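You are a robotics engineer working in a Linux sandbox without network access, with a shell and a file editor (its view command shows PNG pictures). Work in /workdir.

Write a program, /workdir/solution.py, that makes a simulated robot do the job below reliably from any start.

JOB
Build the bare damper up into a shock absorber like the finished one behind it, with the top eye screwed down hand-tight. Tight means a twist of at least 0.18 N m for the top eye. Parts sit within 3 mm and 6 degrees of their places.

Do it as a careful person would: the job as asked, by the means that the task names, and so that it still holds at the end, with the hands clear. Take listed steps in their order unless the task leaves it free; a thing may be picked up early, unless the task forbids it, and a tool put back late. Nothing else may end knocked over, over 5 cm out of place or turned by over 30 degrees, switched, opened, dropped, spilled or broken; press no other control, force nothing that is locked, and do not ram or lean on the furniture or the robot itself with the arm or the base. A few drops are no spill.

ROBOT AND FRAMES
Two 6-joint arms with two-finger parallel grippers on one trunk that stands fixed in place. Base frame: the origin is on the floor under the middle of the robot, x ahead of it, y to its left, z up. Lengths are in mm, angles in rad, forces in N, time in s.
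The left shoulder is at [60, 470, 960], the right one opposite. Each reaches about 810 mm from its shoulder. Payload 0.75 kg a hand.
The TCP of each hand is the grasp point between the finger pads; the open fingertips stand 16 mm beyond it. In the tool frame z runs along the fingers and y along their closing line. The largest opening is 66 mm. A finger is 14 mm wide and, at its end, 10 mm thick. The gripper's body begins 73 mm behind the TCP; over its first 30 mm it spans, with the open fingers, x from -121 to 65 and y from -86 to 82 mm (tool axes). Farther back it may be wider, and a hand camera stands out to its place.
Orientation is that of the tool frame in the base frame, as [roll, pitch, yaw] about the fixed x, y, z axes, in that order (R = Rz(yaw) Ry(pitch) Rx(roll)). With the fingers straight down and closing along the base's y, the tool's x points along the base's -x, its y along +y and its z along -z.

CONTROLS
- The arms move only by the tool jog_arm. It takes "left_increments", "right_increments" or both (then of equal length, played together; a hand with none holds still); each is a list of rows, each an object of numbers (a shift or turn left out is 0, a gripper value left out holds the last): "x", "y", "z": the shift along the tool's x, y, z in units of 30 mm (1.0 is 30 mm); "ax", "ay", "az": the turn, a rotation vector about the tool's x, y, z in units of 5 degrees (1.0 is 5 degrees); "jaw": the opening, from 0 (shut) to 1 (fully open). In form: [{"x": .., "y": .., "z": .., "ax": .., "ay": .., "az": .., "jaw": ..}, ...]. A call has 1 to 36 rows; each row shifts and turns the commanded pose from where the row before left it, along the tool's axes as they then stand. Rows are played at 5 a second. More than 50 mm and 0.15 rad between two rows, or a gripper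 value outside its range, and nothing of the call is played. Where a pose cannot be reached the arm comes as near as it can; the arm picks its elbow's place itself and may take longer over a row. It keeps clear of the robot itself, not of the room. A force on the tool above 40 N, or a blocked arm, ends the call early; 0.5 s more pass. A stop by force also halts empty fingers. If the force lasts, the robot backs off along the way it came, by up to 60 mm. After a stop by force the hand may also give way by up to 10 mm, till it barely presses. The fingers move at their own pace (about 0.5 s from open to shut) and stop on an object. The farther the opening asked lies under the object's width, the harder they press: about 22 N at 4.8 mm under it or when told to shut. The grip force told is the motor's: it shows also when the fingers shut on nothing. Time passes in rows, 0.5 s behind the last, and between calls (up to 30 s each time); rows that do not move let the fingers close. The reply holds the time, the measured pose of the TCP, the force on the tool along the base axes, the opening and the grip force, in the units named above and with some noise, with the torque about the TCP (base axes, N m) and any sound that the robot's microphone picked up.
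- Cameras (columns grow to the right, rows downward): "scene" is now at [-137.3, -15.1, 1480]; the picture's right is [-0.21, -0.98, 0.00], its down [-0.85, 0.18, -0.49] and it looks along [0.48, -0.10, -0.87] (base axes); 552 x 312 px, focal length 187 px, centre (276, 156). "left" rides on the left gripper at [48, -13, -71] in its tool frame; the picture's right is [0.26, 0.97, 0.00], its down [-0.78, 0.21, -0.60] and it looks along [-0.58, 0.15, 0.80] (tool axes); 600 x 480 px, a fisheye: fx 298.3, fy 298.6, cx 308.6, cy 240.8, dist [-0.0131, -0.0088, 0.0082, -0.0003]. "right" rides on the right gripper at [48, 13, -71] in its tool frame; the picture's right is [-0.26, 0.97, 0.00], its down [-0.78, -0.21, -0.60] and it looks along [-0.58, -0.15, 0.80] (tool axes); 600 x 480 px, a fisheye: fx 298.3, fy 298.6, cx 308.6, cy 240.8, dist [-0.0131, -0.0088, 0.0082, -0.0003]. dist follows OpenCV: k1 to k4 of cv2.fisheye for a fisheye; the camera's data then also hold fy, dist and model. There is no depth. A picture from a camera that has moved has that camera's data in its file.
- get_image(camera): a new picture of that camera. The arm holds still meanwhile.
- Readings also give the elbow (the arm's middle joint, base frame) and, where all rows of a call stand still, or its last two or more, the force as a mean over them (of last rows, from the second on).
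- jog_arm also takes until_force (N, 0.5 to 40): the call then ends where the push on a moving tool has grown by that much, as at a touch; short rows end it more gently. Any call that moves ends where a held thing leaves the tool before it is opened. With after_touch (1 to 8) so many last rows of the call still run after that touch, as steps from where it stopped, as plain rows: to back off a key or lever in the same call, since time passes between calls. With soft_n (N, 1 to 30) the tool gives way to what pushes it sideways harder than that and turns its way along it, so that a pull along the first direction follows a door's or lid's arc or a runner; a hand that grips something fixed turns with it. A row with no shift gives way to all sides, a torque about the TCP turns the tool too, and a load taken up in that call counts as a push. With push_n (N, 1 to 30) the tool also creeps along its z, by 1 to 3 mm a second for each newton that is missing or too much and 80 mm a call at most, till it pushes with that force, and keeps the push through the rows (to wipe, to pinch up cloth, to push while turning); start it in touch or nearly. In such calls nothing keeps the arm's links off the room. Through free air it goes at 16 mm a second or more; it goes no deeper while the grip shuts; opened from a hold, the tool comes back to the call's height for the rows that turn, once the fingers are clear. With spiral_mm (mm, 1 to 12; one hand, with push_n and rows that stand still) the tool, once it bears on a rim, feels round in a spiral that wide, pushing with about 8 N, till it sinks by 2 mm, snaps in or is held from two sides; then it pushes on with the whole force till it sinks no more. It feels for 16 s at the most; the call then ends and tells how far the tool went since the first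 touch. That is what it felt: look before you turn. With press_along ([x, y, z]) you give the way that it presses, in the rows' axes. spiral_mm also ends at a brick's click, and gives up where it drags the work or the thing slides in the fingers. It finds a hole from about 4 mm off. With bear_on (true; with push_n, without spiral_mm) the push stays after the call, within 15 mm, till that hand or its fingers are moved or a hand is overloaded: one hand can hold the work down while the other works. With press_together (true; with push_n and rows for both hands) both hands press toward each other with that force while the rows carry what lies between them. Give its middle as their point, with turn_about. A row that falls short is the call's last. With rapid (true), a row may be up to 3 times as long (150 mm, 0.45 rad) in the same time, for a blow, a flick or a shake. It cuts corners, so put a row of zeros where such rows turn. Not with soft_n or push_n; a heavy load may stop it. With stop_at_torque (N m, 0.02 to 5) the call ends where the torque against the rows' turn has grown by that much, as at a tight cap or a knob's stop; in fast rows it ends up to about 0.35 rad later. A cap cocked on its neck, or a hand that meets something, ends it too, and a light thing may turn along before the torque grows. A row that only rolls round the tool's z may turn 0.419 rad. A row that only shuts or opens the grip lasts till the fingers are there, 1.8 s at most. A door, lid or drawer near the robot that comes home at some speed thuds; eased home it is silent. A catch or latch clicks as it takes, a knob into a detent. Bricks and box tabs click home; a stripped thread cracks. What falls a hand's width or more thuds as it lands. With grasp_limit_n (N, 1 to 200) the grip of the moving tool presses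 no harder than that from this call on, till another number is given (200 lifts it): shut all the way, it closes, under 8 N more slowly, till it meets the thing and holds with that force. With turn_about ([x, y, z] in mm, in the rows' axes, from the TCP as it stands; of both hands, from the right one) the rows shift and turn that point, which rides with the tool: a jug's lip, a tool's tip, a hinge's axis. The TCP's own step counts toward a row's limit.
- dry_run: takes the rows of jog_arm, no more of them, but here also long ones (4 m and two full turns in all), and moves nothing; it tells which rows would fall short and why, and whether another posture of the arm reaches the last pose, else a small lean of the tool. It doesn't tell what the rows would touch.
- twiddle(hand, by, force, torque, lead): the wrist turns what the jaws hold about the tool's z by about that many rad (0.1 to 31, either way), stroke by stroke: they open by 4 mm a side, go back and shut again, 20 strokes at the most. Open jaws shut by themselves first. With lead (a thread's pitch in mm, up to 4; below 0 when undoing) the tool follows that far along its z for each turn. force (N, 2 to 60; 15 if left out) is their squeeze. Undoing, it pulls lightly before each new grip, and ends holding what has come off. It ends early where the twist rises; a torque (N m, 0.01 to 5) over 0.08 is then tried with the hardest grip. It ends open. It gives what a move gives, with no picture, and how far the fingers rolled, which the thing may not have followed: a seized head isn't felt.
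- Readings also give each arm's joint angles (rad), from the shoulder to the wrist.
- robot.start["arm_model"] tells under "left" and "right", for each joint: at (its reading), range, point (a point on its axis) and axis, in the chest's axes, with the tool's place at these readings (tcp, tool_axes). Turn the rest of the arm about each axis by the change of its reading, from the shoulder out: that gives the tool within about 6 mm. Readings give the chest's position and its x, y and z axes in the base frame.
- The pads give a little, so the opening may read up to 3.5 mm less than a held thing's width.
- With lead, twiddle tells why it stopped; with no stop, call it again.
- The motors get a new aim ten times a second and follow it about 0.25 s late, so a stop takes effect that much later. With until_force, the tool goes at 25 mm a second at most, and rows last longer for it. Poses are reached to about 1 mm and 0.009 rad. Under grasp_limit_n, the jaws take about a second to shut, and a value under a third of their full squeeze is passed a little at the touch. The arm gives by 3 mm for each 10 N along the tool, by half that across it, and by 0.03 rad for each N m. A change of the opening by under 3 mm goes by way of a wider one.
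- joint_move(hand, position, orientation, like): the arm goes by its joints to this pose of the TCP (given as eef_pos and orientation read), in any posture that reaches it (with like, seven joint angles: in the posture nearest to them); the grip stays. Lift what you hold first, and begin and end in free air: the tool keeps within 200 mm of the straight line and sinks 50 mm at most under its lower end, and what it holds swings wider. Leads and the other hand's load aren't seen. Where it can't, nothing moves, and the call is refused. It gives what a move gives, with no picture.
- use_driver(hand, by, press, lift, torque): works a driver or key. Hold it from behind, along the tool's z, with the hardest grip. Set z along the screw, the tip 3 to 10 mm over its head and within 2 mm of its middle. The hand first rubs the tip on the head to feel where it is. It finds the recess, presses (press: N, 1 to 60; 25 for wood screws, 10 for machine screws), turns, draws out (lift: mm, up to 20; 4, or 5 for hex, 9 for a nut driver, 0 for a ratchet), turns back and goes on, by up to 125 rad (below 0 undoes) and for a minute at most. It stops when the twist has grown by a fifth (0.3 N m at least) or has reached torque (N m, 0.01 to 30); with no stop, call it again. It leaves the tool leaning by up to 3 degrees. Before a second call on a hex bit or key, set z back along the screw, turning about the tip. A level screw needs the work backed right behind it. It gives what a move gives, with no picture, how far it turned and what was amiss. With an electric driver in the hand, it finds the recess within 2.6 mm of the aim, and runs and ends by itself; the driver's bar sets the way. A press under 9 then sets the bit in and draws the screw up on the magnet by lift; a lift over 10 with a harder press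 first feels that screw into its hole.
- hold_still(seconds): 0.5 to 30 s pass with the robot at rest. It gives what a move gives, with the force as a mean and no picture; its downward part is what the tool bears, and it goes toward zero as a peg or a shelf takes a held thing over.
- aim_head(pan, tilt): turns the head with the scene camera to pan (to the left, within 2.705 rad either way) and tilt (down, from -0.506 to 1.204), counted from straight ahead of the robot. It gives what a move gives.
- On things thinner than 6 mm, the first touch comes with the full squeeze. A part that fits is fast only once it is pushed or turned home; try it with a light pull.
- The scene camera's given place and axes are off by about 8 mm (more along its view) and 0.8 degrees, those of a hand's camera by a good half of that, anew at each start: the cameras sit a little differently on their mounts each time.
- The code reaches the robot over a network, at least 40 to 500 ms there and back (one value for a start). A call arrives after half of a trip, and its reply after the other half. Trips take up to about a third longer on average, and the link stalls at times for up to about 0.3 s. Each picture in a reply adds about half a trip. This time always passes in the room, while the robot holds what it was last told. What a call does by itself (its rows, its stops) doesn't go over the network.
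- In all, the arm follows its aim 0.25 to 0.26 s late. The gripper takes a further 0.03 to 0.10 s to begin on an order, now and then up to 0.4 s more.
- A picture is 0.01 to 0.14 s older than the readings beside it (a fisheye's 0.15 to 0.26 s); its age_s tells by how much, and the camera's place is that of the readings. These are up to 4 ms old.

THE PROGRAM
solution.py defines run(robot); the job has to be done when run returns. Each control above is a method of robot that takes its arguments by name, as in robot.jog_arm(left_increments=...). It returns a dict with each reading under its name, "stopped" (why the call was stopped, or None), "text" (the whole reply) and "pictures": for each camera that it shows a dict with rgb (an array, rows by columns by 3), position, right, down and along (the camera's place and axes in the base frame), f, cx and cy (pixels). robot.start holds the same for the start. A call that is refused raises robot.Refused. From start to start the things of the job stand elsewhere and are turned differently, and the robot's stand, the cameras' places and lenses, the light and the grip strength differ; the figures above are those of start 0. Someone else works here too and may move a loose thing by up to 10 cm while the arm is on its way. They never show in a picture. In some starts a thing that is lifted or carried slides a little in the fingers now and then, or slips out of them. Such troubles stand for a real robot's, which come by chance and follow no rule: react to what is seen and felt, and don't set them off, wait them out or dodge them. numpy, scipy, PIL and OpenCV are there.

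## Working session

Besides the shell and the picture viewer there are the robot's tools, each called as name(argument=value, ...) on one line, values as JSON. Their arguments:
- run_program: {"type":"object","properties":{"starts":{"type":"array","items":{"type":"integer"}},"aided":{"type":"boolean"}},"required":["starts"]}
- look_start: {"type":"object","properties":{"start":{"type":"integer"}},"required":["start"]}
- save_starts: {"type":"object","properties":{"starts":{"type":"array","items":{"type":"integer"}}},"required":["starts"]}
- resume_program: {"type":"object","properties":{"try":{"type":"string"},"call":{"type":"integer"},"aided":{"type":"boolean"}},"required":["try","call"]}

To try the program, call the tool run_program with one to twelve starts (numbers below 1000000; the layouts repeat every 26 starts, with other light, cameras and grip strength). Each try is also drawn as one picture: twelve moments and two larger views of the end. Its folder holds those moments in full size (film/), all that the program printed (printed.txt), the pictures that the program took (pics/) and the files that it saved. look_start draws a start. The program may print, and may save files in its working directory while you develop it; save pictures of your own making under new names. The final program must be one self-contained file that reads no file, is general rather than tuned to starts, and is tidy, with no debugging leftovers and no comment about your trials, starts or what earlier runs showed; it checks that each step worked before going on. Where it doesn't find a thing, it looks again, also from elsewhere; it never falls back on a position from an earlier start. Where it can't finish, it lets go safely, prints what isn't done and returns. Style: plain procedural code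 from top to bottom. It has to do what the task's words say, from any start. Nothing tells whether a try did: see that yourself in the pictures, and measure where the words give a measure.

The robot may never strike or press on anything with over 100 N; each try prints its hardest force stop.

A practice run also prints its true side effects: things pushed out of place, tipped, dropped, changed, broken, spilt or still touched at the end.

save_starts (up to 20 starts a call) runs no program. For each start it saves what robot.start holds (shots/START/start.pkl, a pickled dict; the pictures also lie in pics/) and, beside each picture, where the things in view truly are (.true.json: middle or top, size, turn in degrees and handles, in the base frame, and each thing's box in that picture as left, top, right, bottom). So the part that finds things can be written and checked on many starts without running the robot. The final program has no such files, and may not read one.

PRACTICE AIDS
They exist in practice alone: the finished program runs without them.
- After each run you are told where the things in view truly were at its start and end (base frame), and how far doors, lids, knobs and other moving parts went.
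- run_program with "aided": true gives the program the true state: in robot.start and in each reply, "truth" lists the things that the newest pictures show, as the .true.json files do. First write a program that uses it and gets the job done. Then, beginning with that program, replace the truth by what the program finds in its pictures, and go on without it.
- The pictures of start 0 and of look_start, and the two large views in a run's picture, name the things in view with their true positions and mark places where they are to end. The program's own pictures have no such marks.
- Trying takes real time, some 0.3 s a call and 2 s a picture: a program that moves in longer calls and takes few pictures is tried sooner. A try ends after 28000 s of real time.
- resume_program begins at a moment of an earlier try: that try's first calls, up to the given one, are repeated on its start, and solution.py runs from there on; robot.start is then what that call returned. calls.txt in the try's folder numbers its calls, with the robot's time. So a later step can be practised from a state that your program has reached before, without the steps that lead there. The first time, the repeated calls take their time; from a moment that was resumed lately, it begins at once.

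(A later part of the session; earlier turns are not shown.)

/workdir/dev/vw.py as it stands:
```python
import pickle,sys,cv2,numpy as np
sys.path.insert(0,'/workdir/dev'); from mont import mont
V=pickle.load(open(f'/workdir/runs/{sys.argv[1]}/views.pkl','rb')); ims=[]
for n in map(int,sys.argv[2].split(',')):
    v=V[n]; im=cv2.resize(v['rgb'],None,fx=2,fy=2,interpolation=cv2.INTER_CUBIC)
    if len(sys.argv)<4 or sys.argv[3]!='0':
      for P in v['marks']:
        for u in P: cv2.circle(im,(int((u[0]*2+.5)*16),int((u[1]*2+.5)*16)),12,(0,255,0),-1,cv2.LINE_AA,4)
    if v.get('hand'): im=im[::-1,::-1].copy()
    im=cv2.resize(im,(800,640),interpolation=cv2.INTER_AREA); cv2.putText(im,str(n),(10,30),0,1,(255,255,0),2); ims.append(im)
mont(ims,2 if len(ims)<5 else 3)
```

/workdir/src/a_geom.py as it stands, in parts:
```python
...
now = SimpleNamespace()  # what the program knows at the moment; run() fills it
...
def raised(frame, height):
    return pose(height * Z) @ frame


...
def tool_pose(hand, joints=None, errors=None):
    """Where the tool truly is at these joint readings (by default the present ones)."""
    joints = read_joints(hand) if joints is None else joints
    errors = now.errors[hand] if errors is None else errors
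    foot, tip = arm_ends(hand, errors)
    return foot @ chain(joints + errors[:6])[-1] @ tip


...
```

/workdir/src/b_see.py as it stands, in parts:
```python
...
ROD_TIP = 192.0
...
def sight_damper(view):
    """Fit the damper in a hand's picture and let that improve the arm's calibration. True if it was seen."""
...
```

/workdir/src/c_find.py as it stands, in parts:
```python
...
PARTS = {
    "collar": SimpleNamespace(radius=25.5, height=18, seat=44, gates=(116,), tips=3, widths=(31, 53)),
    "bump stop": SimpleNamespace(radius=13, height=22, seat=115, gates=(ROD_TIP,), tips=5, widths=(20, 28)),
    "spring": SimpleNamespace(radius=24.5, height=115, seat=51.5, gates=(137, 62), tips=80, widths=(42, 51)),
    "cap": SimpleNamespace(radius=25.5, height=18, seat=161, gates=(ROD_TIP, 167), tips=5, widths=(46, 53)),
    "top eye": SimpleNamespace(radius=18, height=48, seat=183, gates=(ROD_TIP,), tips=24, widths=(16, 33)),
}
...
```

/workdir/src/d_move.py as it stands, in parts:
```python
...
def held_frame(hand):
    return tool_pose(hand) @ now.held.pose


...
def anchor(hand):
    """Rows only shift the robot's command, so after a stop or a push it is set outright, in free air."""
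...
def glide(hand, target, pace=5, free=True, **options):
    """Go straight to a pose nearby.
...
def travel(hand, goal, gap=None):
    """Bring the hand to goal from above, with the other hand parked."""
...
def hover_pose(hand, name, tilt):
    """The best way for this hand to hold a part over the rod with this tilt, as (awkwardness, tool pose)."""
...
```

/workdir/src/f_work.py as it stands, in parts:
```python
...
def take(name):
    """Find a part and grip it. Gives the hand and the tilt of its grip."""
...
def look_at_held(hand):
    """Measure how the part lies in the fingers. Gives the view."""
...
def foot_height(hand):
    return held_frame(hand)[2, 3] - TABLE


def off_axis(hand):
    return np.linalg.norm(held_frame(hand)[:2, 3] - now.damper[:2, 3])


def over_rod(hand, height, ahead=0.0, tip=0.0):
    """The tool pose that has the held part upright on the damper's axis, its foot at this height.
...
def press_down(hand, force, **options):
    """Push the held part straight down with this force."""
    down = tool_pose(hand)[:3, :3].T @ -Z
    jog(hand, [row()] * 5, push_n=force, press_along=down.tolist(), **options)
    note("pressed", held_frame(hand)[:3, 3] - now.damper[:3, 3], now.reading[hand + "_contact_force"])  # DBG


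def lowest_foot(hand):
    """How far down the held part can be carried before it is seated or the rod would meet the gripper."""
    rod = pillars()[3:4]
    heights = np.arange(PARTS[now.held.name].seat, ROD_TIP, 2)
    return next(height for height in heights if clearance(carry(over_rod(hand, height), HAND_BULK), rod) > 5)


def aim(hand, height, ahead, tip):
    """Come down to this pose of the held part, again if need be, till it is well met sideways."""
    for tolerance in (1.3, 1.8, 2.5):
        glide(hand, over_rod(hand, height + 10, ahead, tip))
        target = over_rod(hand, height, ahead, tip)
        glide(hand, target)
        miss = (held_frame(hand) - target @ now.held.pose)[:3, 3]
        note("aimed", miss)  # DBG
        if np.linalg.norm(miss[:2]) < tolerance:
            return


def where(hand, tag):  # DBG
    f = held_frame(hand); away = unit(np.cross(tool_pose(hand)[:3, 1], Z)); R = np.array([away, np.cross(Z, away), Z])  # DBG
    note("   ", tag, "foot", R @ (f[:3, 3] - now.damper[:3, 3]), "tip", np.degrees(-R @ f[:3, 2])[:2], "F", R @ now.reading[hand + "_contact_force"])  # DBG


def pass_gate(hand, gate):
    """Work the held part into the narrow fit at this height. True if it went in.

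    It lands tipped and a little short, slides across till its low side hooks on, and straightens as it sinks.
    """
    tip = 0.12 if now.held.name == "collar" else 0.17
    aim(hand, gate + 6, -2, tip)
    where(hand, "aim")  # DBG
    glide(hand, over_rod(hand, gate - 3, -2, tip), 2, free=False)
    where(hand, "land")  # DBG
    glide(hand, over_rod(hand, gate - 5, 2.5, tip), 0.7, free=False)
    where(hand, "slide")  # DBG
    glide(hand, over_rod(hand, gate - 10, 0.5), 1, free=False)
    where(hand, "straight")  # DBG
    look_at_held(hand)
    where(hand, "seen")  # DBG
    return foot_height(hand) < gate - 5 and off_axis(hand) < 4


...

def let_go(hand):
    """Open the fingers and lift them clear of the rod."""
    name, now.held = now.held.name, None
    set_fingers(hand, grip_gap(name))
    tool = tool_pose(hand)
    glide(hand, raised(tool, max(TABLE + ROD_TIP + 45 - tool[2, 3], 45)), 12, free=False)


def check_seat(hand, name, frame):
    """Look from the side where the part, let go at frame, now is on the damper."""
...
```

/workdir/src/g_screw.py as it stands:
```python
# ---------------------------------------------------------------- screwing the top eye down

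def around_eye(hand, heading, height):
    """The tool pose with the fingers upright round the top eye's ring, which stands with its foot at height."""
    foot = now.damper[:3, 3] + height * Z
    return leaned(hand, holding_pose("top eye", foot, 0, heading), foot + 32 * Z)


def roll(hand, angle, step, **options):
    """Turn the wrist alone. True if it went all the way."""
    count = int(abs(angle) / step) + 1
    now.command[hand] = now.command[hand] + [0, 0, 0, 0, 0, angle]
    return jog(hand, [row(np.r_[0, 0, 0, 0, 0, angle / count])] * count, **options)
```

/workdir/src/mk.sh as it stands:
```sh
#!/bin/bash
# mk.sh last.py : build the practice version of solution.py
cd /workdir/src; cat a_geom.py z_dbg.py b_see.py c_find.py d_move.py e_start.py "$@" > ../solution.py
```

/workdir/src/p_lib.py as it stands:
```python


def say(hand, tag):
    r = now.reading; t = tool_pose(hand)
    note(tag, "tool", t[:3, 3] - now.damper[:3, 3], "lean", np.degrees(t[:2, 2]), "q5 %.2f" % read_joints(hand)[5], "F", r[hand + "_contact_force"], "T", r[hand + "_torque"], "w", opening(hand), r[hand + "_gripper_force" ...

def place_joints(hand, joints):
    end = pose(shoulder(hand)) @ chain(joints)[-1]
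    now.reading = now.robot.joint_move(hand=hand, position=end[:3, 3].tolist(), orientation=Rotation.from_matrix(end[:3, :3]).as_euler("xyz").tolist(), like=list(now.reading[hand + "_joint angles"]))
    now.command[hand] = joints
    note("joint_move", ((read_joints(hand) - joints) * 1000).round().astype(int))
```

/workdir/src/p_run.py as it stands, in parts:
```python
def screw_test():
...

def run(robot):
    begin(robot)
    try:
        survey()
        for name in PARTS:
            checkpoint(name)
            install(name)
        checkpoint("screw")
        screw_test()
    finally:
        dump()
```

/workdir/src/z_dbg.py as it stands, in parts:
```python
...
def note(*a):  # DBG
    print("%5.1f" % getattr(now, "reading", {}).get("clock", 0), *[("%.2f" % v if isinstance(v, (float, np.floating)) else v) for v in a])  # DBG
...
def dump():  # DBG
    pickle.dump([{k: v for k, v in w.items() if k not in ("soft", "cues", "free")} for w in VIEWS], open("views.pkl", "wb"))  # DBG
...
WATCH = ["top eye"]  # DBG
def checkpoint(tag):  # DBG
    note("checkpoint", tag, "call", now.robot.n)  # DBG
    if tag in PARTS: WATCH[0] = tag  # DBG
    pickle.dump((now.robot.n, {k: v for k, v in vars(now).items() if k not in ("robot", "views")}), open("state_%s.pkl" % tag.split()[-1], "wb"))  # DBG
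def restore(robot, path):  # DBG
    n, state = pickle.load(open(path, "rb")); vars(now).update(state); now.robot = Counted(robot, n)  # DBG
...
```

```bash
cd /workdir; grep -v "picture\|route\|candidate\|aimed" runs/018_start10/printed.txt | cut -c1-130 | head -130
```

```text
 75.4 checkpoint collar call 23
 75.4 === plan collar 2.34 left 32.00 -48.00
 87.5   truth [('collar', [596.0, 116.0, 739.0], 11.0, 0)]
 87.5 close look collar [-4.37  0.86  1.77 -0.03  0.08  0.71] 0.70
 91.4   truth [('collar', [596.0, 116.0, 739.0], 11.0, 0)]
 91.4 close look collar [ 0.05  0.07  1.34 -0.18  0.22  0.89] 0.60
 97.0 gripped collar 49.60 20.50
104.6   truth [('collar', [383.0, 0.0, 949.0], 26.0, 0)]
104.6 in hand collar [ 0.31 -0.16 -0.87 -1.21  0.75 -0.02] [10.07  0.13 18.93] 0.63 49.60
104.6 damper left 0.67 [-1.   -1.52 -2.15 -0.43 -0.2  -0.23]
112.0     aim foot [ -0.61   0.25 121.81] tip [6.92 0.05] F [0.39 0.14 3.6 ]
114.1     land foot [ -0.84   0.81 112.7 ] tip [6.94 0.07] F [0.  0.  2.1]
119.3     slide foot [  0.56   0.43 107.25] tip [6.42 0.01] F [-8.57  3.25  2.  ]
123.5     straight foot [ -0.56   0.28 104.03] tip [-0.42 -0.05] F [-10.08   4.99   1.  ]
123.5   truth [('collar', [380.0, 0.0, 839.0], 27.0, 7)]
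123.5 in hand collar [-0.48  0.65 -0.03  5.44  4.09  0.21] [10.78  0.18 18.53] 0.57 49.60
123.5     seen foot [ -1.37   0.33 104.01] tip [-7.19  0.37] F [-10.08   4.99   1.  ]
123.5 TRIAL collar 0 True
126.7   truth [('collar', [380.0, 1.0, 863.0], 27.0, 7)]
126.7 in hand collar [ 0.02 -0.06  0.01 -0.39 -0.41 -0.01] [10.72  0.16 18.56] 0.59 49.60
133.6     aim foot [ -3.23  -0.21 120.56] tip [ 6.67 -0.05] F [0.53 1.04 2.9 ]
135.4     land foot [ -2.02  -0.45 113.77] tip [ 7.09 -0.36] F [ 1.05 -1.11  3.  ]
140.6     slide foot [  0.31   0.56 110.52] tip [ 6.92 -0.08] F [-6.42  5.34  2.  ]
144.2     straight foot [ -1.11   1.54 105.5 ] tip [-0.05  0.03] F [-6.23  3.62  1.1 ]
144.2   truth [('collar', [380.0, 0.0, 842.0], 29.0, 4)]
144.2 in hand collar [ 0.1   0.13 -0.06  2.89  1.84  0.05] [10.79  0.32 18.59] 0.58 49.60
144.2     seen foot [ -1.15   1.7  105.44] tip [-3.44  0.51] F [-6.23  3.62  1.1 ]
144.2 TRIAL collar 1 True
147.6   truth [('collar', [380.0, 2.0, 867.0], 30.0, 4)]
147.6 in hand collar [ 0.04 -0.14  0.01 -0.21 -0.07  0.01] [10.68  0.26 18.66] 0.61 49.60
153.8     aim foot [ -0.46  -2.05 123.82] tip [ 7.29 -0.19] F [-0.08  0.53  3.6 ]
156.2     land foot [ -0.38  -2.1  115.37] tip [ 7.27 -0.31] F [-1.76  0.82  5.  ]
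161.8     slide foot [  3.29   0.03 112.84] tip [ 7.06 -0.21] F [-7.41  5.75  2.7 ]
166.1     straight foot [  0.94   0.56 107.25] tip [-0.1  -0.12] F [-9.17  5.6   3.2 ]
166.1   truth [('collar', [381.0, -1.0, 844.0], 32.0, 14)]
166.1 in hand collar [-2.24  2.45  1.55 10.99  9.4   0.18] [12.16  0.17 15.31] 0.61 49.60
166.1     seen foot [ -2.37   0.46 108.81] tip [-14.41  -0.14] F [-9.17  5.6   3.2 ]
166.1 TRIAL collar 2 True
169.2   truth [('collar', [381.0, 1.0, 865.0], 33.0, 14)]
169.2 in hand collar [-2.52  1.12 -2.25  4.06  5.09  0.21] [15.41 -1.05 14.52] 0.63 49.60
178.3     aim foot [ -1.64   0.95 123.24] tip [ 6.76 -0.01] F [ 0.57 -1.28  3.2 ]
180.3     land foot [ -2.02   0.26 114.06] tip [ 6.76 -0.11] F [-0.6  -0.78  4.  ]
186.6     slide foot [  1.64  -1.56 112.82] tip [ 7.41 -0.37] F [-8.39  5.49  5.  ]
191.8     straight foot [  1.33  -0.63 109.64] tip [ 0.24 -0.76] F [-3.14  2.06 -2.  ]
191.8   truth [('collar', [385.0, -3.0, 848.0], 35.0, 16)]
191.8 in hand collar [ 8.62 -8.87  1.28  1.87 -1.11  0.19] [ 8.53 -0.2  24.84] 0.59 50.00
191.8     seen foot [ 13.66   0.19 110.96] tip [-0.46  1.3 ] F [-3.14  2.06 -2.  ]
191.8 TRIAL collar 3 False
194.5   truth [('collar', [385.0, -2.0, 867.0], 36.0, 16)]
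194.5 in hand collar [ 0.64  2.07 -1.86  5.33  4.14  0.42] [10.71  1.63 24.65] 0.50 50.00
204.4     aim foot [ -1.51  -0.07 121.94] tip [ 7.05 -0.52] F [-4.13  3.65  3.3 ]
207.0     land foot [  0.27  -2.54 118.86] tip [ 7.73 -0.9 ] F [-5.06  5.    6.  ]
213.4     slide foot [  5.43  -3.06 118.62] tip [ 7.78 -0.42] F [-4.36  4.8   5.4 ]
220.7     straight foot [  3.17   1.81 111.29] tip [ 0.51 -0.07] F [ 3.27 -1.14 -3.1 ]
220.7   truth [('collar', [375.0, 3.0, 848.0], 39.0, 15)]
220.7 in hand collar [ -4.58   3.77   1.21 -11.32  -9.44  -0.16] [11.62  0.53 18.77] 0.68 50.00
220.7     seen foot [ -2.67   0.71 112.45] tip [15.06 -0.09] F [ 3.27 -1.14 -3.1 ]
220.7 TRIAL collar 4 False
223.0   truth [('collar', [375.0, 2.0, 867.0], 39.0, 15)]
223.0 in hand collar [-0.78 -0.27  0.41 -1.57  1.4   0.01] [11.46 -0.24 18.29] 0.62 50.00
232.7     aim foot [ -0.87  -1.8  121.88] tip [ 6.77 -0.51] F [-0.23  0.99  2.6 ]
234.9     land foot [ -0.73  -0.34 112.96] tip [6.83 0.11] F [-0.22  1.44  3.7 ]
240.3     slide foot [  2.36   0.38 109.01] tip [ 6.42 -0.16] F [-10.5   6.6   2.9]
246.0     straight foot [  1.37   0.77 107.76] tip [ 0.08 -0.44] F [-1.78 -0.67 -3.8 ]
246.0   truth [('collar', [381.0, -1.0, 844.0], 39.0, 8)]
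246.0 in hand collar [-0.29  1.12  0.15  7.24  3.59  0.23] [11.96  0.26 17.36] 0.71 50.00
246.0     seen foot [  0.32   1.26 107.91] tip [-7.75  1.45] F [-1.78 -0.67 -3.8 ]
246.0 TRIAL collar 5 True
248.8   truth [('collar', [381.0, -1.0, 870.0], 39.0, 7)]
248.8 in hand collar [ 0.47 -0.25  0.05 -0.02 -0.02  0.01] [11.69  0.45 17.77] 0.69 50.00
263.7     aim foot [ -4.18   1.69 120.3 ] tip [6.6  0.17] F [-3.08  3.02  2.8 ]
266.0     land foot [ -3.07   0.2  115.1 ] tip [ 7.08 -0.16] F [-4.81  4.43  4.3 ]
269.8     slide foot [  1.19   0.01 111.27] tip [7.01 0.07] F [-6.8   6.16  2.8 ]
275.0     straight foot [  0.07   1.76 107.94] tip [ 0.05 -0.19] F [ 0.58 -1.06 -5.2 ]
275.0   truth [('collar', [379.0, 0.0, 845.0], 39.0, 0)]
275.0 in hand collar [ 0.38 -0.27  0.2  -0.57 -0.43 -0.02] [11.3   0.57 18.08] 0.73 50.00
275.0     seen foot [  0.52   1.87 108.15] tip [ 0.76 -0.23] F [ 0.58 -1.06 -5.2 ]
275.0 TRIAL collar 6 True
277.6   truth [('collar', [380.0, 1.0, 870.0], 39.0, 0)]
277.6 in hand collar [-0.48  0.3  -0.22  0.65  0.49 -0.02] [11.75  0.4  17.71] 0.75 50.00
287.0     aim foot [ -1.9   -0.   121.86] tip [ 6.83 -0.07] F [-3.73  3.28  3.2 ]
289.0     land foot [ -1.94   0.11 114.15] tip [ 7.05 -0.03] F [-4.06  4.01  3.5 ]
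293.5     slide foot [  1.19   0.52 109.56] tip [6.7 0. ] F [-5.78  4.03  3.7 ]
298.5     straight foot [  0.23   0.73 105.96] tip [-0.02 -0.22] F [ 0.13  0.71 -6.6 ]
298.5   truth [('collar', [380.0, 0.0, 842.0], 40.0, 1)]
298.5 in hand collar [ 0.48 -0.51  0.75 -0.84 -0.32  0.01] [10.77  0.44 17.98] 0.72 50.00
298.5     seen foot [  0.93   0.77 106.71] tip [ 0.82 -0.52] F [ 0.13  0.71 -6.6 ]
298.5 TRIAL collar 7 True
303.9     down foot [ 1.38  0.45 47.05] tip [ 0.04 -0.45] F [-5.23  6.72  5.3 ]
319.7   truth [('collar', [380.0, -1.0, 783.0], 41.0, 0)]
319.7 damper left 0.76 [-0.05 -0.23  1.25  0.06  0.03 -0.27]
319.7 seat collar [-0.24 -0.56 43.51 -0.7   0.3  22.79] 0.60
319.7 checkpoint bump stop call 111
319.7 === plan bump stop 1.67 right 22.00 12.00
333.3   truth [('stop', [494.0, -172.0, 741.0], -109.0, 0)]
333.3 close look bump stop [-3.79 -0.62  1.71  0.09 -0.11 -0.35] 0.78
336.8   truth [('stop', [494.0, -172.0, 741.0], -109.0, 0)]
336.8 close look bump stop [-0.69 -0.85 -0.07  0.12 -0.13  0.63] 0.67
342.3 gripped bump stop 25.10 21.10
348.3   truth [('stop', [382.0, 0.0, 961.0], -64.0, 1)]
348.3 in hand bump stop [ 0.43 -0.11 -0.4   0.26 -3.22  0.01] [ 7.6  -0.2  20.99] 0.62 25.10
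348.3 damper right 0.72 [-0.15  0.28  0.51  0.33 -0.22 -0.03]
363.8     aim foot [ -1.55  -0.93 198.19] tip [10.11 -0.13] F [ 1.05 -0.5   3.3 ]
366.1     land foot [ -0.69  -0.73 190.31] tip [10.22 -0.11] F [ 1.5  -0.09  4.1 ]
371.3     slide foot [  0.31  -0.46 184.3 ] tip [ 9.26 -0.07] F [-15.5    0.73   0.  ]
374.9     straight foot [ -0.02  -0.5  180.52] tip [-0.14 -0.04] F [-14.31   0.22  -1.5 ]
374.9   truth [('stop', [380.0, 0.0, 919.0], -64.0, 4)]
374.9 in hand bump stop [-0.3   0.06  0.03 -0.34  2.15  0.04] [ 7.85 -0.08 20.87] 0.62 25.10
374.9     seen foot [ -0.29  -0.38 180.55] tip [-2.32  0.05] F [-14.31   0.22  -1.5 ]
374.9 TRIAL bump stop 0 True
378.2   truth [('stop', [380.0, -1.0, 947.0], -64.0, 3)]
378.2 in hand bump stop [ 0.12 -0.06 -0.07  0.07 -0.11  0.01] [ 7.78 -0.16 20.97] 0.64 25.10
383.4     aim foot [ -2.5    1.97 198.12] tip [9.81 0.08] F [0.94 0.03 3.3 ]
385.4     land foot [ -1.41   0.53 190.17] tip [9.92 0.12] F [ 2.33 -0.97  3.9 ]
390.3     slide foot [ -0.42   0.54 184.65] tip [9.3  0.07] F [-13.48  -0.01   1.2 ]
394.1     straight foot [ -0.97   0.52 179.45] tip [-0.04 -0.08] F [-7.52 -0.46 -0.7 ]
394.1   truth [('stop', [380.0, 1.0, 919.0], -64.0, 1)]
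394.1 in hand bump stop [ 0.17  0.02 -0.12  0.22 -0.59  0.02] [ 7.67 -0.18 21.14] 0.62 25.10
394.1     seen foot [ -0.8    0.5  179.32] tip [0.58 0.01] F [-7.52 -0.46 -0.7 ]
394.1 TRIAL bump stop 1 True
397.2   truth [('stop', [379.0, -2.0, 947.0], -64.0, 1)]
397.2 in hand bump stop [-0.09 -0.01  0.08 -0.19  0.34  0.02] [ 7.73 -0.18 21.04] 0.61 25.10
402.2     aim foot [ -3.56  -0.76 198.48] tip [ 9.78 -0.06] F [-0.89  0.61  2.8 ]
404.3     land foot [ -1.78  -0.42 190.94] tip [10.11 -0.01] F [2.44 0.3  4.5 ]
409.1     slide foot [  0.27   0.11 185.82] tip [9.59 0.11] F [-11.7   -0.12  -0.8 ]
411.9     straight foot [ -1.14  -0.   180.62] tip [0.02 0.07] F [-5.96 -0.23  0.7 ]
411.9   truth [('stop', [380.0, 0.0, 920.0], -64.0, 2)]
411.9 in hand bump stop [ 0.08  0.02 -0.13  0.09 -0.09  0.01] [ 7.69 -0.17 21.19] 0.61 25.10
411.9     seen foot [ -1.06   0.   180.49] tip [0.13 0.14] F [-5.96 -0.23  0.7 ]
411.9 TRIAL bump stop 2 True
```

```bash
cd /workdir/src; python3 - <<'E'
s=open('f_work.py').read()
def rep(a,b):
    global s
    assert s.count(a)>=1,a
    s=s.replace(a,b)
a=s.index('def pass_gate('); b=s.index('def let_go(')
s=s[:a]+'''def enter(hand, name):
    """Work the held part over the edge that it has to pass. True if it went in.

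    It lands tipped and a little short, slides across till its low side hooks on, and straightens as it sinks.
    """
    part = PARTS[name]
    short, beyond = part.slide
    aim(hand, part.gate + 6, short, part.tip)
    where(hand, "aim")  # DBG
    glide(hand, over_rod(hand, part.gate - 3, short, part.tip), 2, free=False)
    where(hand, "land")  # DBG
    glide(hand, over_rod(hand, part.gate - 5, beyond, part.tip), 0.7, free=False)
    where(hand, "slide")  # DBG
    glide(hand, over_rod(hand, part.gate - 11), 1, free=False)
    where(hand, "straight")  # DBG
    look_at_held(hand)
    where(hand, "seen")  # DBG
    return foot_height(hand) < part.gate - 5 and off_axis(hand) < 3.5 and held_frame(hand)[2, 2] > np.cos(0.16)


def carry_down(hand):
    """Lower the held part along the damper, a stretch at a time, and feel for the way where it sticks."""
    goal = lowest_foot(hand)
    while foot_height(hand) > goal + 4.5:
        before = foot_height(hand)
        aimed = max(before - 22, goal - 2)
        glide(hand, over_rod(hand, aimed), 4, free=False)
        where(hand, "down")  # DBG
        if foot_height(hand) > aimed + 7:
            press_down(hand, 6, spiral_mm=4)
            look_at_held(hand)
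            where(hand, "felt")  # DBG
            if foot_height(hand) > before - 3:
                return False
    return True


def put_on(hand, name, tilt):
    """Thread the held part onto the damper and carry it down as far as the hand can. True if that worked."""
    travel(hand, hover_pose(hand, name, tilt)[1])
    sight_damper(look_at_held(hand))
    for _ in range(6):
        if (name == "spring" or enter(hand, name)) and carry_down(hand):
            return True
        glide(hand, raised(tool_pose(hand), PARTS[name].gate + 16 - foot_height(hand)), free=False)
        if now.adrift[hand]:
            anchor(hand)
        sight_damper(look_at_held(hand))
    return False


'''+s[b:]
rep('''    for tolerance in (1.3, 1.8, 2.5):''','''    for tolerance in (1.0, 1.4, 2):''')
rep('''        miss = (held_frame(hand) - target @ now.held.pose)[:3, 3]
''','''        miss = (held_frame(hand) - target @ now.held.pose)[:2, 3]
''')
rep("if np.linalg.norm(miss[:2]) < tolerance:","if abs(miss @ target[:2, 1]) < tolerance and np.linalg.norm(miss) < tolerance + 0.8:")
open('f_work.py','w').write(s)
s=open('c_find.py').read()
rep("gates=(116,),","gate=116, tip=0.14, slide=(-3, 1),")
rep("seat=115, gates=(ROD_TIP,),","seat=115, gate=ROD_TIP, tip=0.17, slide=(-2, 1.5),")
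rep("gates=(137, 62),","gate=137,")
rep("gates=(ROD_TIP, 167),","gate=ROD_TIP, tip=0.14, slide=(-2, 1.5),")
rep("seat=183, gates=(ROD_TIP,),","seat=183, gate=ROD_TIP, tip=0.14, slide=(-2, 1.5),")
open('c_find.py','w').write(s)
E
cat > p_ins.py <<'E'
def run(robot):
    restore(robot, "/workdir/runs/017_start10/state_collar.pkl"); WATCH[0] = "collar"
    try:
        for name, count in (("collar", 8), ("bump stop", 0), ("spring", 0), ("cap", 4), ("top eye", 5)):
            checkpoint(name)
            for _ in range(3):
                try:
                    hand, tilt = take(name)
                    if count: 
                        travel(hand, hover_pose(hand, name, tilt)[1])
                        sight_damper(look_at_held(hand))
                    break
                except Lost as e: note("LOST", e)
            for k in range(count):
                a = k * 2.4; now.inject = 1.3 * np.array([np.cos(a), np.sin(a), 0])
                note("TRIAL", name, k, enter(hand, name))
                glide(hand, raised(tool_pose(hand), PARTS[name].gate + 16 - foot_height(hand)), free=False)
                look_at_held(hand)
            now.inject = np.zeros(3)
            note("PUT", put_on(hand, name, tilt))
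            frame = held_frame(hand); let_go(hand); check_seat(hand, name, frame)
        checkpoint("screw")
        screw_test()
    finally:
        dump()
E
python3 - <<'E'
s=open('/workdir/src/p_run.py').read()
open('/workdir/src/p_scr.py','w').write(s[:s.index('def run(')])
E
./mk.sh f_work.py g_screw.py p_lib.py p_scr.py p_ins.py
```

```text
(no output)
```

resume_program(try="017_start10", call=23, aided=true)

```text
start 10: the program crashed; ended at 256 s after 65 calls; force stops 0; side effects: none; picture: runs/019_start10/film.png
truly, at the start (base frame, mm): spring collar middle [596.0, 116.0, 739.0], turned 11.0 degrees; yellow bump stop middle [494.0, -172.0, 741.0], turned -109.0 degrees; red shock spring middle [472.0, 72.0, 787.0], turned -57.0 degrees; black spring cap middle [316.0, 64.0, 739.0], turned -138.0 degrees; top eye middle [332.0, -72.0, 754.0], turned -108.0 degrees; silver gear shaft middle [420.0, -365.0, 777.0], turned 90.0 degrees; small red-sealed bearing middle [335.0, -365.0, 742.0], turned 90.0 degrees; brown gear shaft middle [420.0, -429.0, 777.0], turned 90.0 degrees; shaft block middle [375.0, -397.0, 742.0], turned -90.0 degrees; large red-sealed bearing middle [335.0, -429.0, 744.0], turned 90.0 degrees
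truly, at the end (base frame, mm): spring collar middle [379.0, 3.0, 845.0], turned 21.0 degrees; yellow bump stop middle [494.0, -172.0, 741.0], turned -109.0 degrees; red shock spring middle [472.0, 72.0, 787.0], turned -57.0 degrees; black spring cap middle [316.0, 64.0, 739.0], turned -138.0 degrees; top eye middle [332.0, -72.0, 754.0], turned -108.0 degrees; brown gear shaft middle [420.0, -429.0, 777.0], turned 90.0 degrees; silver gear shaft middle [420.0, -365.0, 777.0], turned 90.0 degrees; large red-sealed bearing middle [335.0, -429.0, 744.0], turned 90.0 degrees; small red-sealed bearing middle [335.0, -365.0, 742.0], turned 90.0 degrees; shaft block middle [375.0, -397.0, 742.0], turned -90.0 degrees; medium brown gear middle [545.0, -385.0, 740.0], turned -120.0 degrees; small silver gear middle [545.0, -470.0, 740.0], turned 70.0 degrees
105.72] tip [ 0.26 -0.29] F [-1.17  0.05 -5.9 ]
208.9   truth [('collar', [381.0, 0.0, 841.0], 35.0, 5)]
208.9 picture 9 left
208.9 in hand collar [ 7.72 -5.9   4.26 -0.57 -1.84  0.09] [ 2.91  2.2  24.3 ] 0.62 49.90
208.9     seen foot [ 11.42   1.83 110.01] tip [1.91 0.69] F [-1.17  0.05 -5.9 ]
208.9 TRIAL collar 3 False
211.9   truth [('collar', [381.0, 0.0, 861.0], 35.0, 5)]
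211.9 picture 10 left
211.9 in hand collar [-2.85  1.72 -1.07  1.11  1.37 -0.25] [ 5.18  1.22 21.83] 0.62 49.90
217.3 aimed [ 1.49 -2.85]
221.1 aimed [ 1.23 -2.33]
225.0 aimed [ 1.77 -1.27]
225.0     aim foot [ -1.89  -1.08 124.16] tip [ 8.37 -0.69] F [-5.12  4.81  2.1 ]
228.2     land foot [ -0.6   -2.92 122.97] tip [ 9.57 -0.22] F [-5.85  5.55  9.6 ]
238.3     slide foot [  5.79   1.56 118.95] tip [ 8.86 -0.85] F [-0.11  2.28  4.7 ]
247.8     straight foot [  4.35  -1.26 118.72] tip [ 0.95 -0.92] F [ 0.15  0.85 -1.9 ]
247.8   truth [('collar', [376.0, 1.0, 851.0], 38.0, 7)]
247.8 picture 11 left
247.8 in hand collar [-5.03  4.28 -3.14 -4.99 -5.28 -0.36] [10.55  0.31 16.95] 0.75 49.70
247.8     seen foot [ -2.15  -2.15 115.49] tip [ 8.17 -0.4 ] F [ 0.15  0.85 -1.9 ]
247.8 TRIAL collar 4 False
250.3   truth [('collar', [375.0, 3.0, 868.0], 38.0, 7)]
250.3 picture 12 left
250.3 in hand collar [ 0.12  0.03 -0.33  0.7   0.94 -0.03] [10.81  0.41 17.17] 0.75 49.70
254.3 aimed [ 1.51 -1.89]
256.2   jog left {} stopped in row 6 (left hand): the held thing left the tool; the commanded pose is now the measured one {}
Traceback (most recent call last):
  File "solution.py", line 1297, in run
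    note("TRIAL", name, k, enter(hand, name))
                           ~~~~~^^^^^^^^^^^^
  File "solution.py", line 1152, in enter
    aim(hand, part.gate + 6, short, part.tip)
    ~~~^^^^^^^^^^^^^^^^^^^^^^^^^^^^^^^^^^^^^^
  File "solution.py", line 1131, in aim
    glide(hand, over_rod(hand, height + 10, ahead, tip))
    ~~~~~^^^^^^^^^^^^^^^^^^^^^^^^^^^^^^^^^^^^^^^^^^^^^^^
  File "solution.py", line 778, in glide
    ran = follow(hand, postures + [at_rest], pace, **options)
  File "solution.py", line 752, in follow
    return jog(hand, rows, **options)
  File "solution.py", line 722, in jog
    raise Lost(f"the {name} has left the fingers")
<run_path>.Lost: the collar has left the fingers
```

```bash
cd /workdir; grep "seen\|TRIAL\|LOST\|PUT\|HEARD\|seat\|land\|felt\|gripped\|jog\|down" runs/019_start10/printed.txt | cut -c1-110 | head -130
```

```text
 96.4 gripped collar 49.90 20.50
113.9     land foot [ -0.69  -0.47 113.82] tip [ 8.01 -0.23] F [ 0.97 -0.56  3.8 ]
123.7     seen foot [ -1.52  -0.13 104.95] tip [-8.25  0.81] F [-9.88  5.7   3.4 ]
123.7 TRIAL collar 0 True
141.2     land foot [ -3.12  -0.67 113.75] tip [ 8.07 -0.1 ] F [ 1.41 -0.78  3.3 ]
151.7     seen foot [ -0.92  -0.99 111.19] tip [-15.26  -1.93] F [-6.58  4.91  2.4 ]
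151.7 TRIAL collar 1 False
167.7     land foot [  0.56  -2.73 117.  ] tip [ 8.45 -0.57] F [-5.68  4.21  4.4 ]
180.4     seen foot [  6.97  -2.92 117.36] tip [-2.38 -0.15] F [-0.07  0.53 -3.2 ]
180.4 TRIAL collar 2 False
198.6     land foot [ -1.09   0.71 114.62] tip [ 8.4  -0.49] F [-3.9   4.49  4.1 ]
208.9     seen foot [ 11.42   1.83 110.01] tip [1.91 0.69] F [-1.17  0.05 -5.9 ]
208.9 TRIAL collar 3 False
228.2     land foot [ -0.6   -2.92 122.97] tip [ 9.57 -0.22] F [-5.85  5.55  9.6 ]
247.8     seen foot [ -2.15  -2.15 115.49] tip [ 8.17 -0.4 ] F [ 0.15  0.85 -1.9 ]
247.8 TRIAL collar 4 False
256.2   jog left {} stopped in row 6 (left hand): the held thing left the tool; the commanded pose is now the 
    note("TRIAL", name, k, enter(hand, name))
    return jog(hand, rows, **options)
  File "solution.py", line 722, in jog
```

```bash
cd /workdir; grep -v "picture\|route\|candidate" runs/019_start10/printed.txt | cut -c1-130 | head -62; python3 dev/vw.py 019_start10 3,5,7,8,9,10
```

```text
 75.4 checkpoint collar call 23
 75.4 === plan collar 2.34 left 32.00 -48.00
 87.5   truth [('collar', [596.0, 116.0, 739.0], 11.0, 0)]
 87.5 close look collar [-4.61 -0.07  1.92 -0.01  0.08  1.18] 0.68
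 90.9   truth [('collar', [596.0, 116.0, 739.0], 11.0, 0)]
 90.9 close look collar [ 0.16  0.93  0.15 -0.13  0.22 -1.39] 0.59
 96.4 gripped collar 49.90 20.50
104.0   truth [('collar', [384.0, -1.0, 951.0], 26.0, 0)]
104.0 in hand collar [ 1.49 -1.47  1.   -1.42  0.74 -0.18] [ 9.21  0.13 18.31] 0.61 49.90
104.0 damper left 0.68 [-0.64 -0.5  -2.71 -0.32 -0.19 -0.15]
111.8 aimed [-0.59 -0.64]
111.8     aim foot [ -2.05  -0.15 122.03] tip [ 7.89 -0.2 ] F [-0.44 -0.05  1.5 ]
113.9     land foot [ -0.69  -0.47 113.82] tip [ 8.01 -0.23] F [ 0.97 -0.56  3.8 ]
119.5     slide foot [  0.74  -0.51 109.4 ] tip [ 7.76 -0.4 ] F [-10.51   5.53   2.8 ]
123.7     straight foot [ -0.18  -0.18 104.8 ] tip [-0.35 -0.01] F [-9.88  5.7   3.4 ]
123.7   truth [('collar', [380.0, -1.0, 840.0], 28.0, 8)]
123.7 in hand collar [-0.86  1.03  0.15  6.45  4.69  0.19] [10.28  0.18 17.48] 0.58 49.90
123.7     seen foot [ -1.52  -0.13 104.95] tip [-8.25  0.81] F [-9.88  5.7   3.4 ]
123.7 TRIAL collar 0 True
126.9   truth [('collar', [381.0, -1.0, 867.0], 29.0, 8)]
126.9 in hand collar [ 0.28 -0.13 -0.05 -0.46 -0.58 -0.03] [10.1  0.3 17.7] 0.56 49.90
134.3 aimed [-0.5  -1.52]
139.3 aimed [ 0.07 -0.78]
139.3     aim foot [ -3.81  -0.38 120.69] tip [ 7.85 -0.08] F [ 1.7  -1.07  2.2 ]
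141.2     land foot [ -3.12  -0.67 113.75] tip [ 8.07 -0.1 ] F [ 1.41 -0.78  3.3 ]
147.2     slide foot [  2.58  -0.83 114.78] tip [ 8.6  -0.36] F [-7.83  4.26  2.7 ]
151.7     straight foot [  1.72  -0.26 110.34] tip [ 0.66 -0.1 ] F [-6.58  4.91  2.4 ]
151.7   truth [('collar', [382.0, -2.0, 847.0], 31.0, 14)]
151.7 in hand collar [-2.31  1.46  0.88 10.75 12.15  0.37] [11.58 -0.42 15.35] 0.60 49.90
151.7     seen foot [ -0.92  -0.99 111.19] tip [-15.26  -1.93] F [-6.58  4.91  2.4 ]
151.7 TRIAL collar 1 False
155.2   truth [('collar', [384.0, -2.0, 868.0], 32.0, 15)]
155.2 in hand collar [-0.53  0.73 -2.96  5.    5.44  0.37] [14.53 -0.45 16.31] 0.65 49.90
164.6 aimed [-0.65  0.62]
164.6     aim foot [ -3.15  -0.83 121.36] tip [ 7.66 -0.12] F [1.22 0.89 3.2 ]
167.7     land foot [  0.56  -2.73 117.  ] tip [ 8.45 -0.57] F [-5.68  4.21  4.4 ]
173.1     slide foot [  5.97  -4.84 116.47] tip [8.93 0.11] F [-5.51  3.59  5.  ]
180.4     straight foot [  4.89  -3.11 113.65] tip [ 0.81 -0.39] F [-0.07  0.53 -3.2 ]
180.4   truth [('collar', [384.0, -6.0, 853.0], 34.0, 4)]
180.4 in hand collar [ 1.55 -1.47  3.69  2.53  1.97  0.14] [10.29 -0.08 16.5 ] 0.72 49.90
180.4     seen foot [  6.97  -2.92 117.36] tip [-2.38 -0.15] F [-0.07  0.53 -3.2 ]
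180.4 TRIAL collar 2 False
182.5   truth [('collar', [383.0, -5.0, 865.0], 34.0, 5)]
182.5 in hand collar [ 0.6  -0.07 -0.35  2.07  0.5   0.11] [10.44  0.3  17.07] 0.68 49.90
188.3 aimed [-1.69 -1.68]
192.1 aimed [ 0.41 -3.85]
196.0 aimed [ 1.73 -0.57]
196.0     aim foot [ -1.01   1.63 124.44] tip [ 8.19 -0.09] F [-4.4   4.09  4.1 ]
198.6     land foot [ -1.09   0.71 114.62] tip [ 8.4  -0.49] F [-3.9   4.49  4.1 ]
203.3     slide foot [  2.7    0.13 110.41] tip [8.13 0.14] F [-7.69  5.39  3.8 ]
208.9     straight foot [  1.88   0.06 105.72] tip [ 0.26 -0.29] F [-1.17  0.05 -5.9 ]
208.9   truth [('collar', [381.0, 0.0, 841.0], 35.0, 5)]
208.9 in hand collar [ 7.72 -5.9   4.26 -0.57 -1.84  0.09] [ 2.91  2.2  24.3 ] 0.62 49.90
208.9     seen foot [ 11.42   1.83 110.01] tip [1.91 0.69] F [-1.17  0.05 -5.9 ]
208.9 TRIAL collar 3 False
211.9   truth [('collar', [381.0, 0.0, 861.0], 35.0, 5)]
211.9 in hand collar [-2.85  1.72 -1.07  1.11  1.37 -0.25] [ 5.18  1.22 21.83] 0.62 49.90
217.3 aimed [ 1.49 -2.85]
221.1 aimed [ 1.23 -2.33]
225.0 aimed [ 1.77 -1.27]
225.0     aim foot [ -1.89  -1.08 124.16] tip [ 8.37 -0.69] F [-5.12  4.81  2.1 ]
228.2     land foot [ -0.6   -2.92 122.97] tip [ 9.57 -0.22] F [-5.85  5.55  9.6 ]
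```

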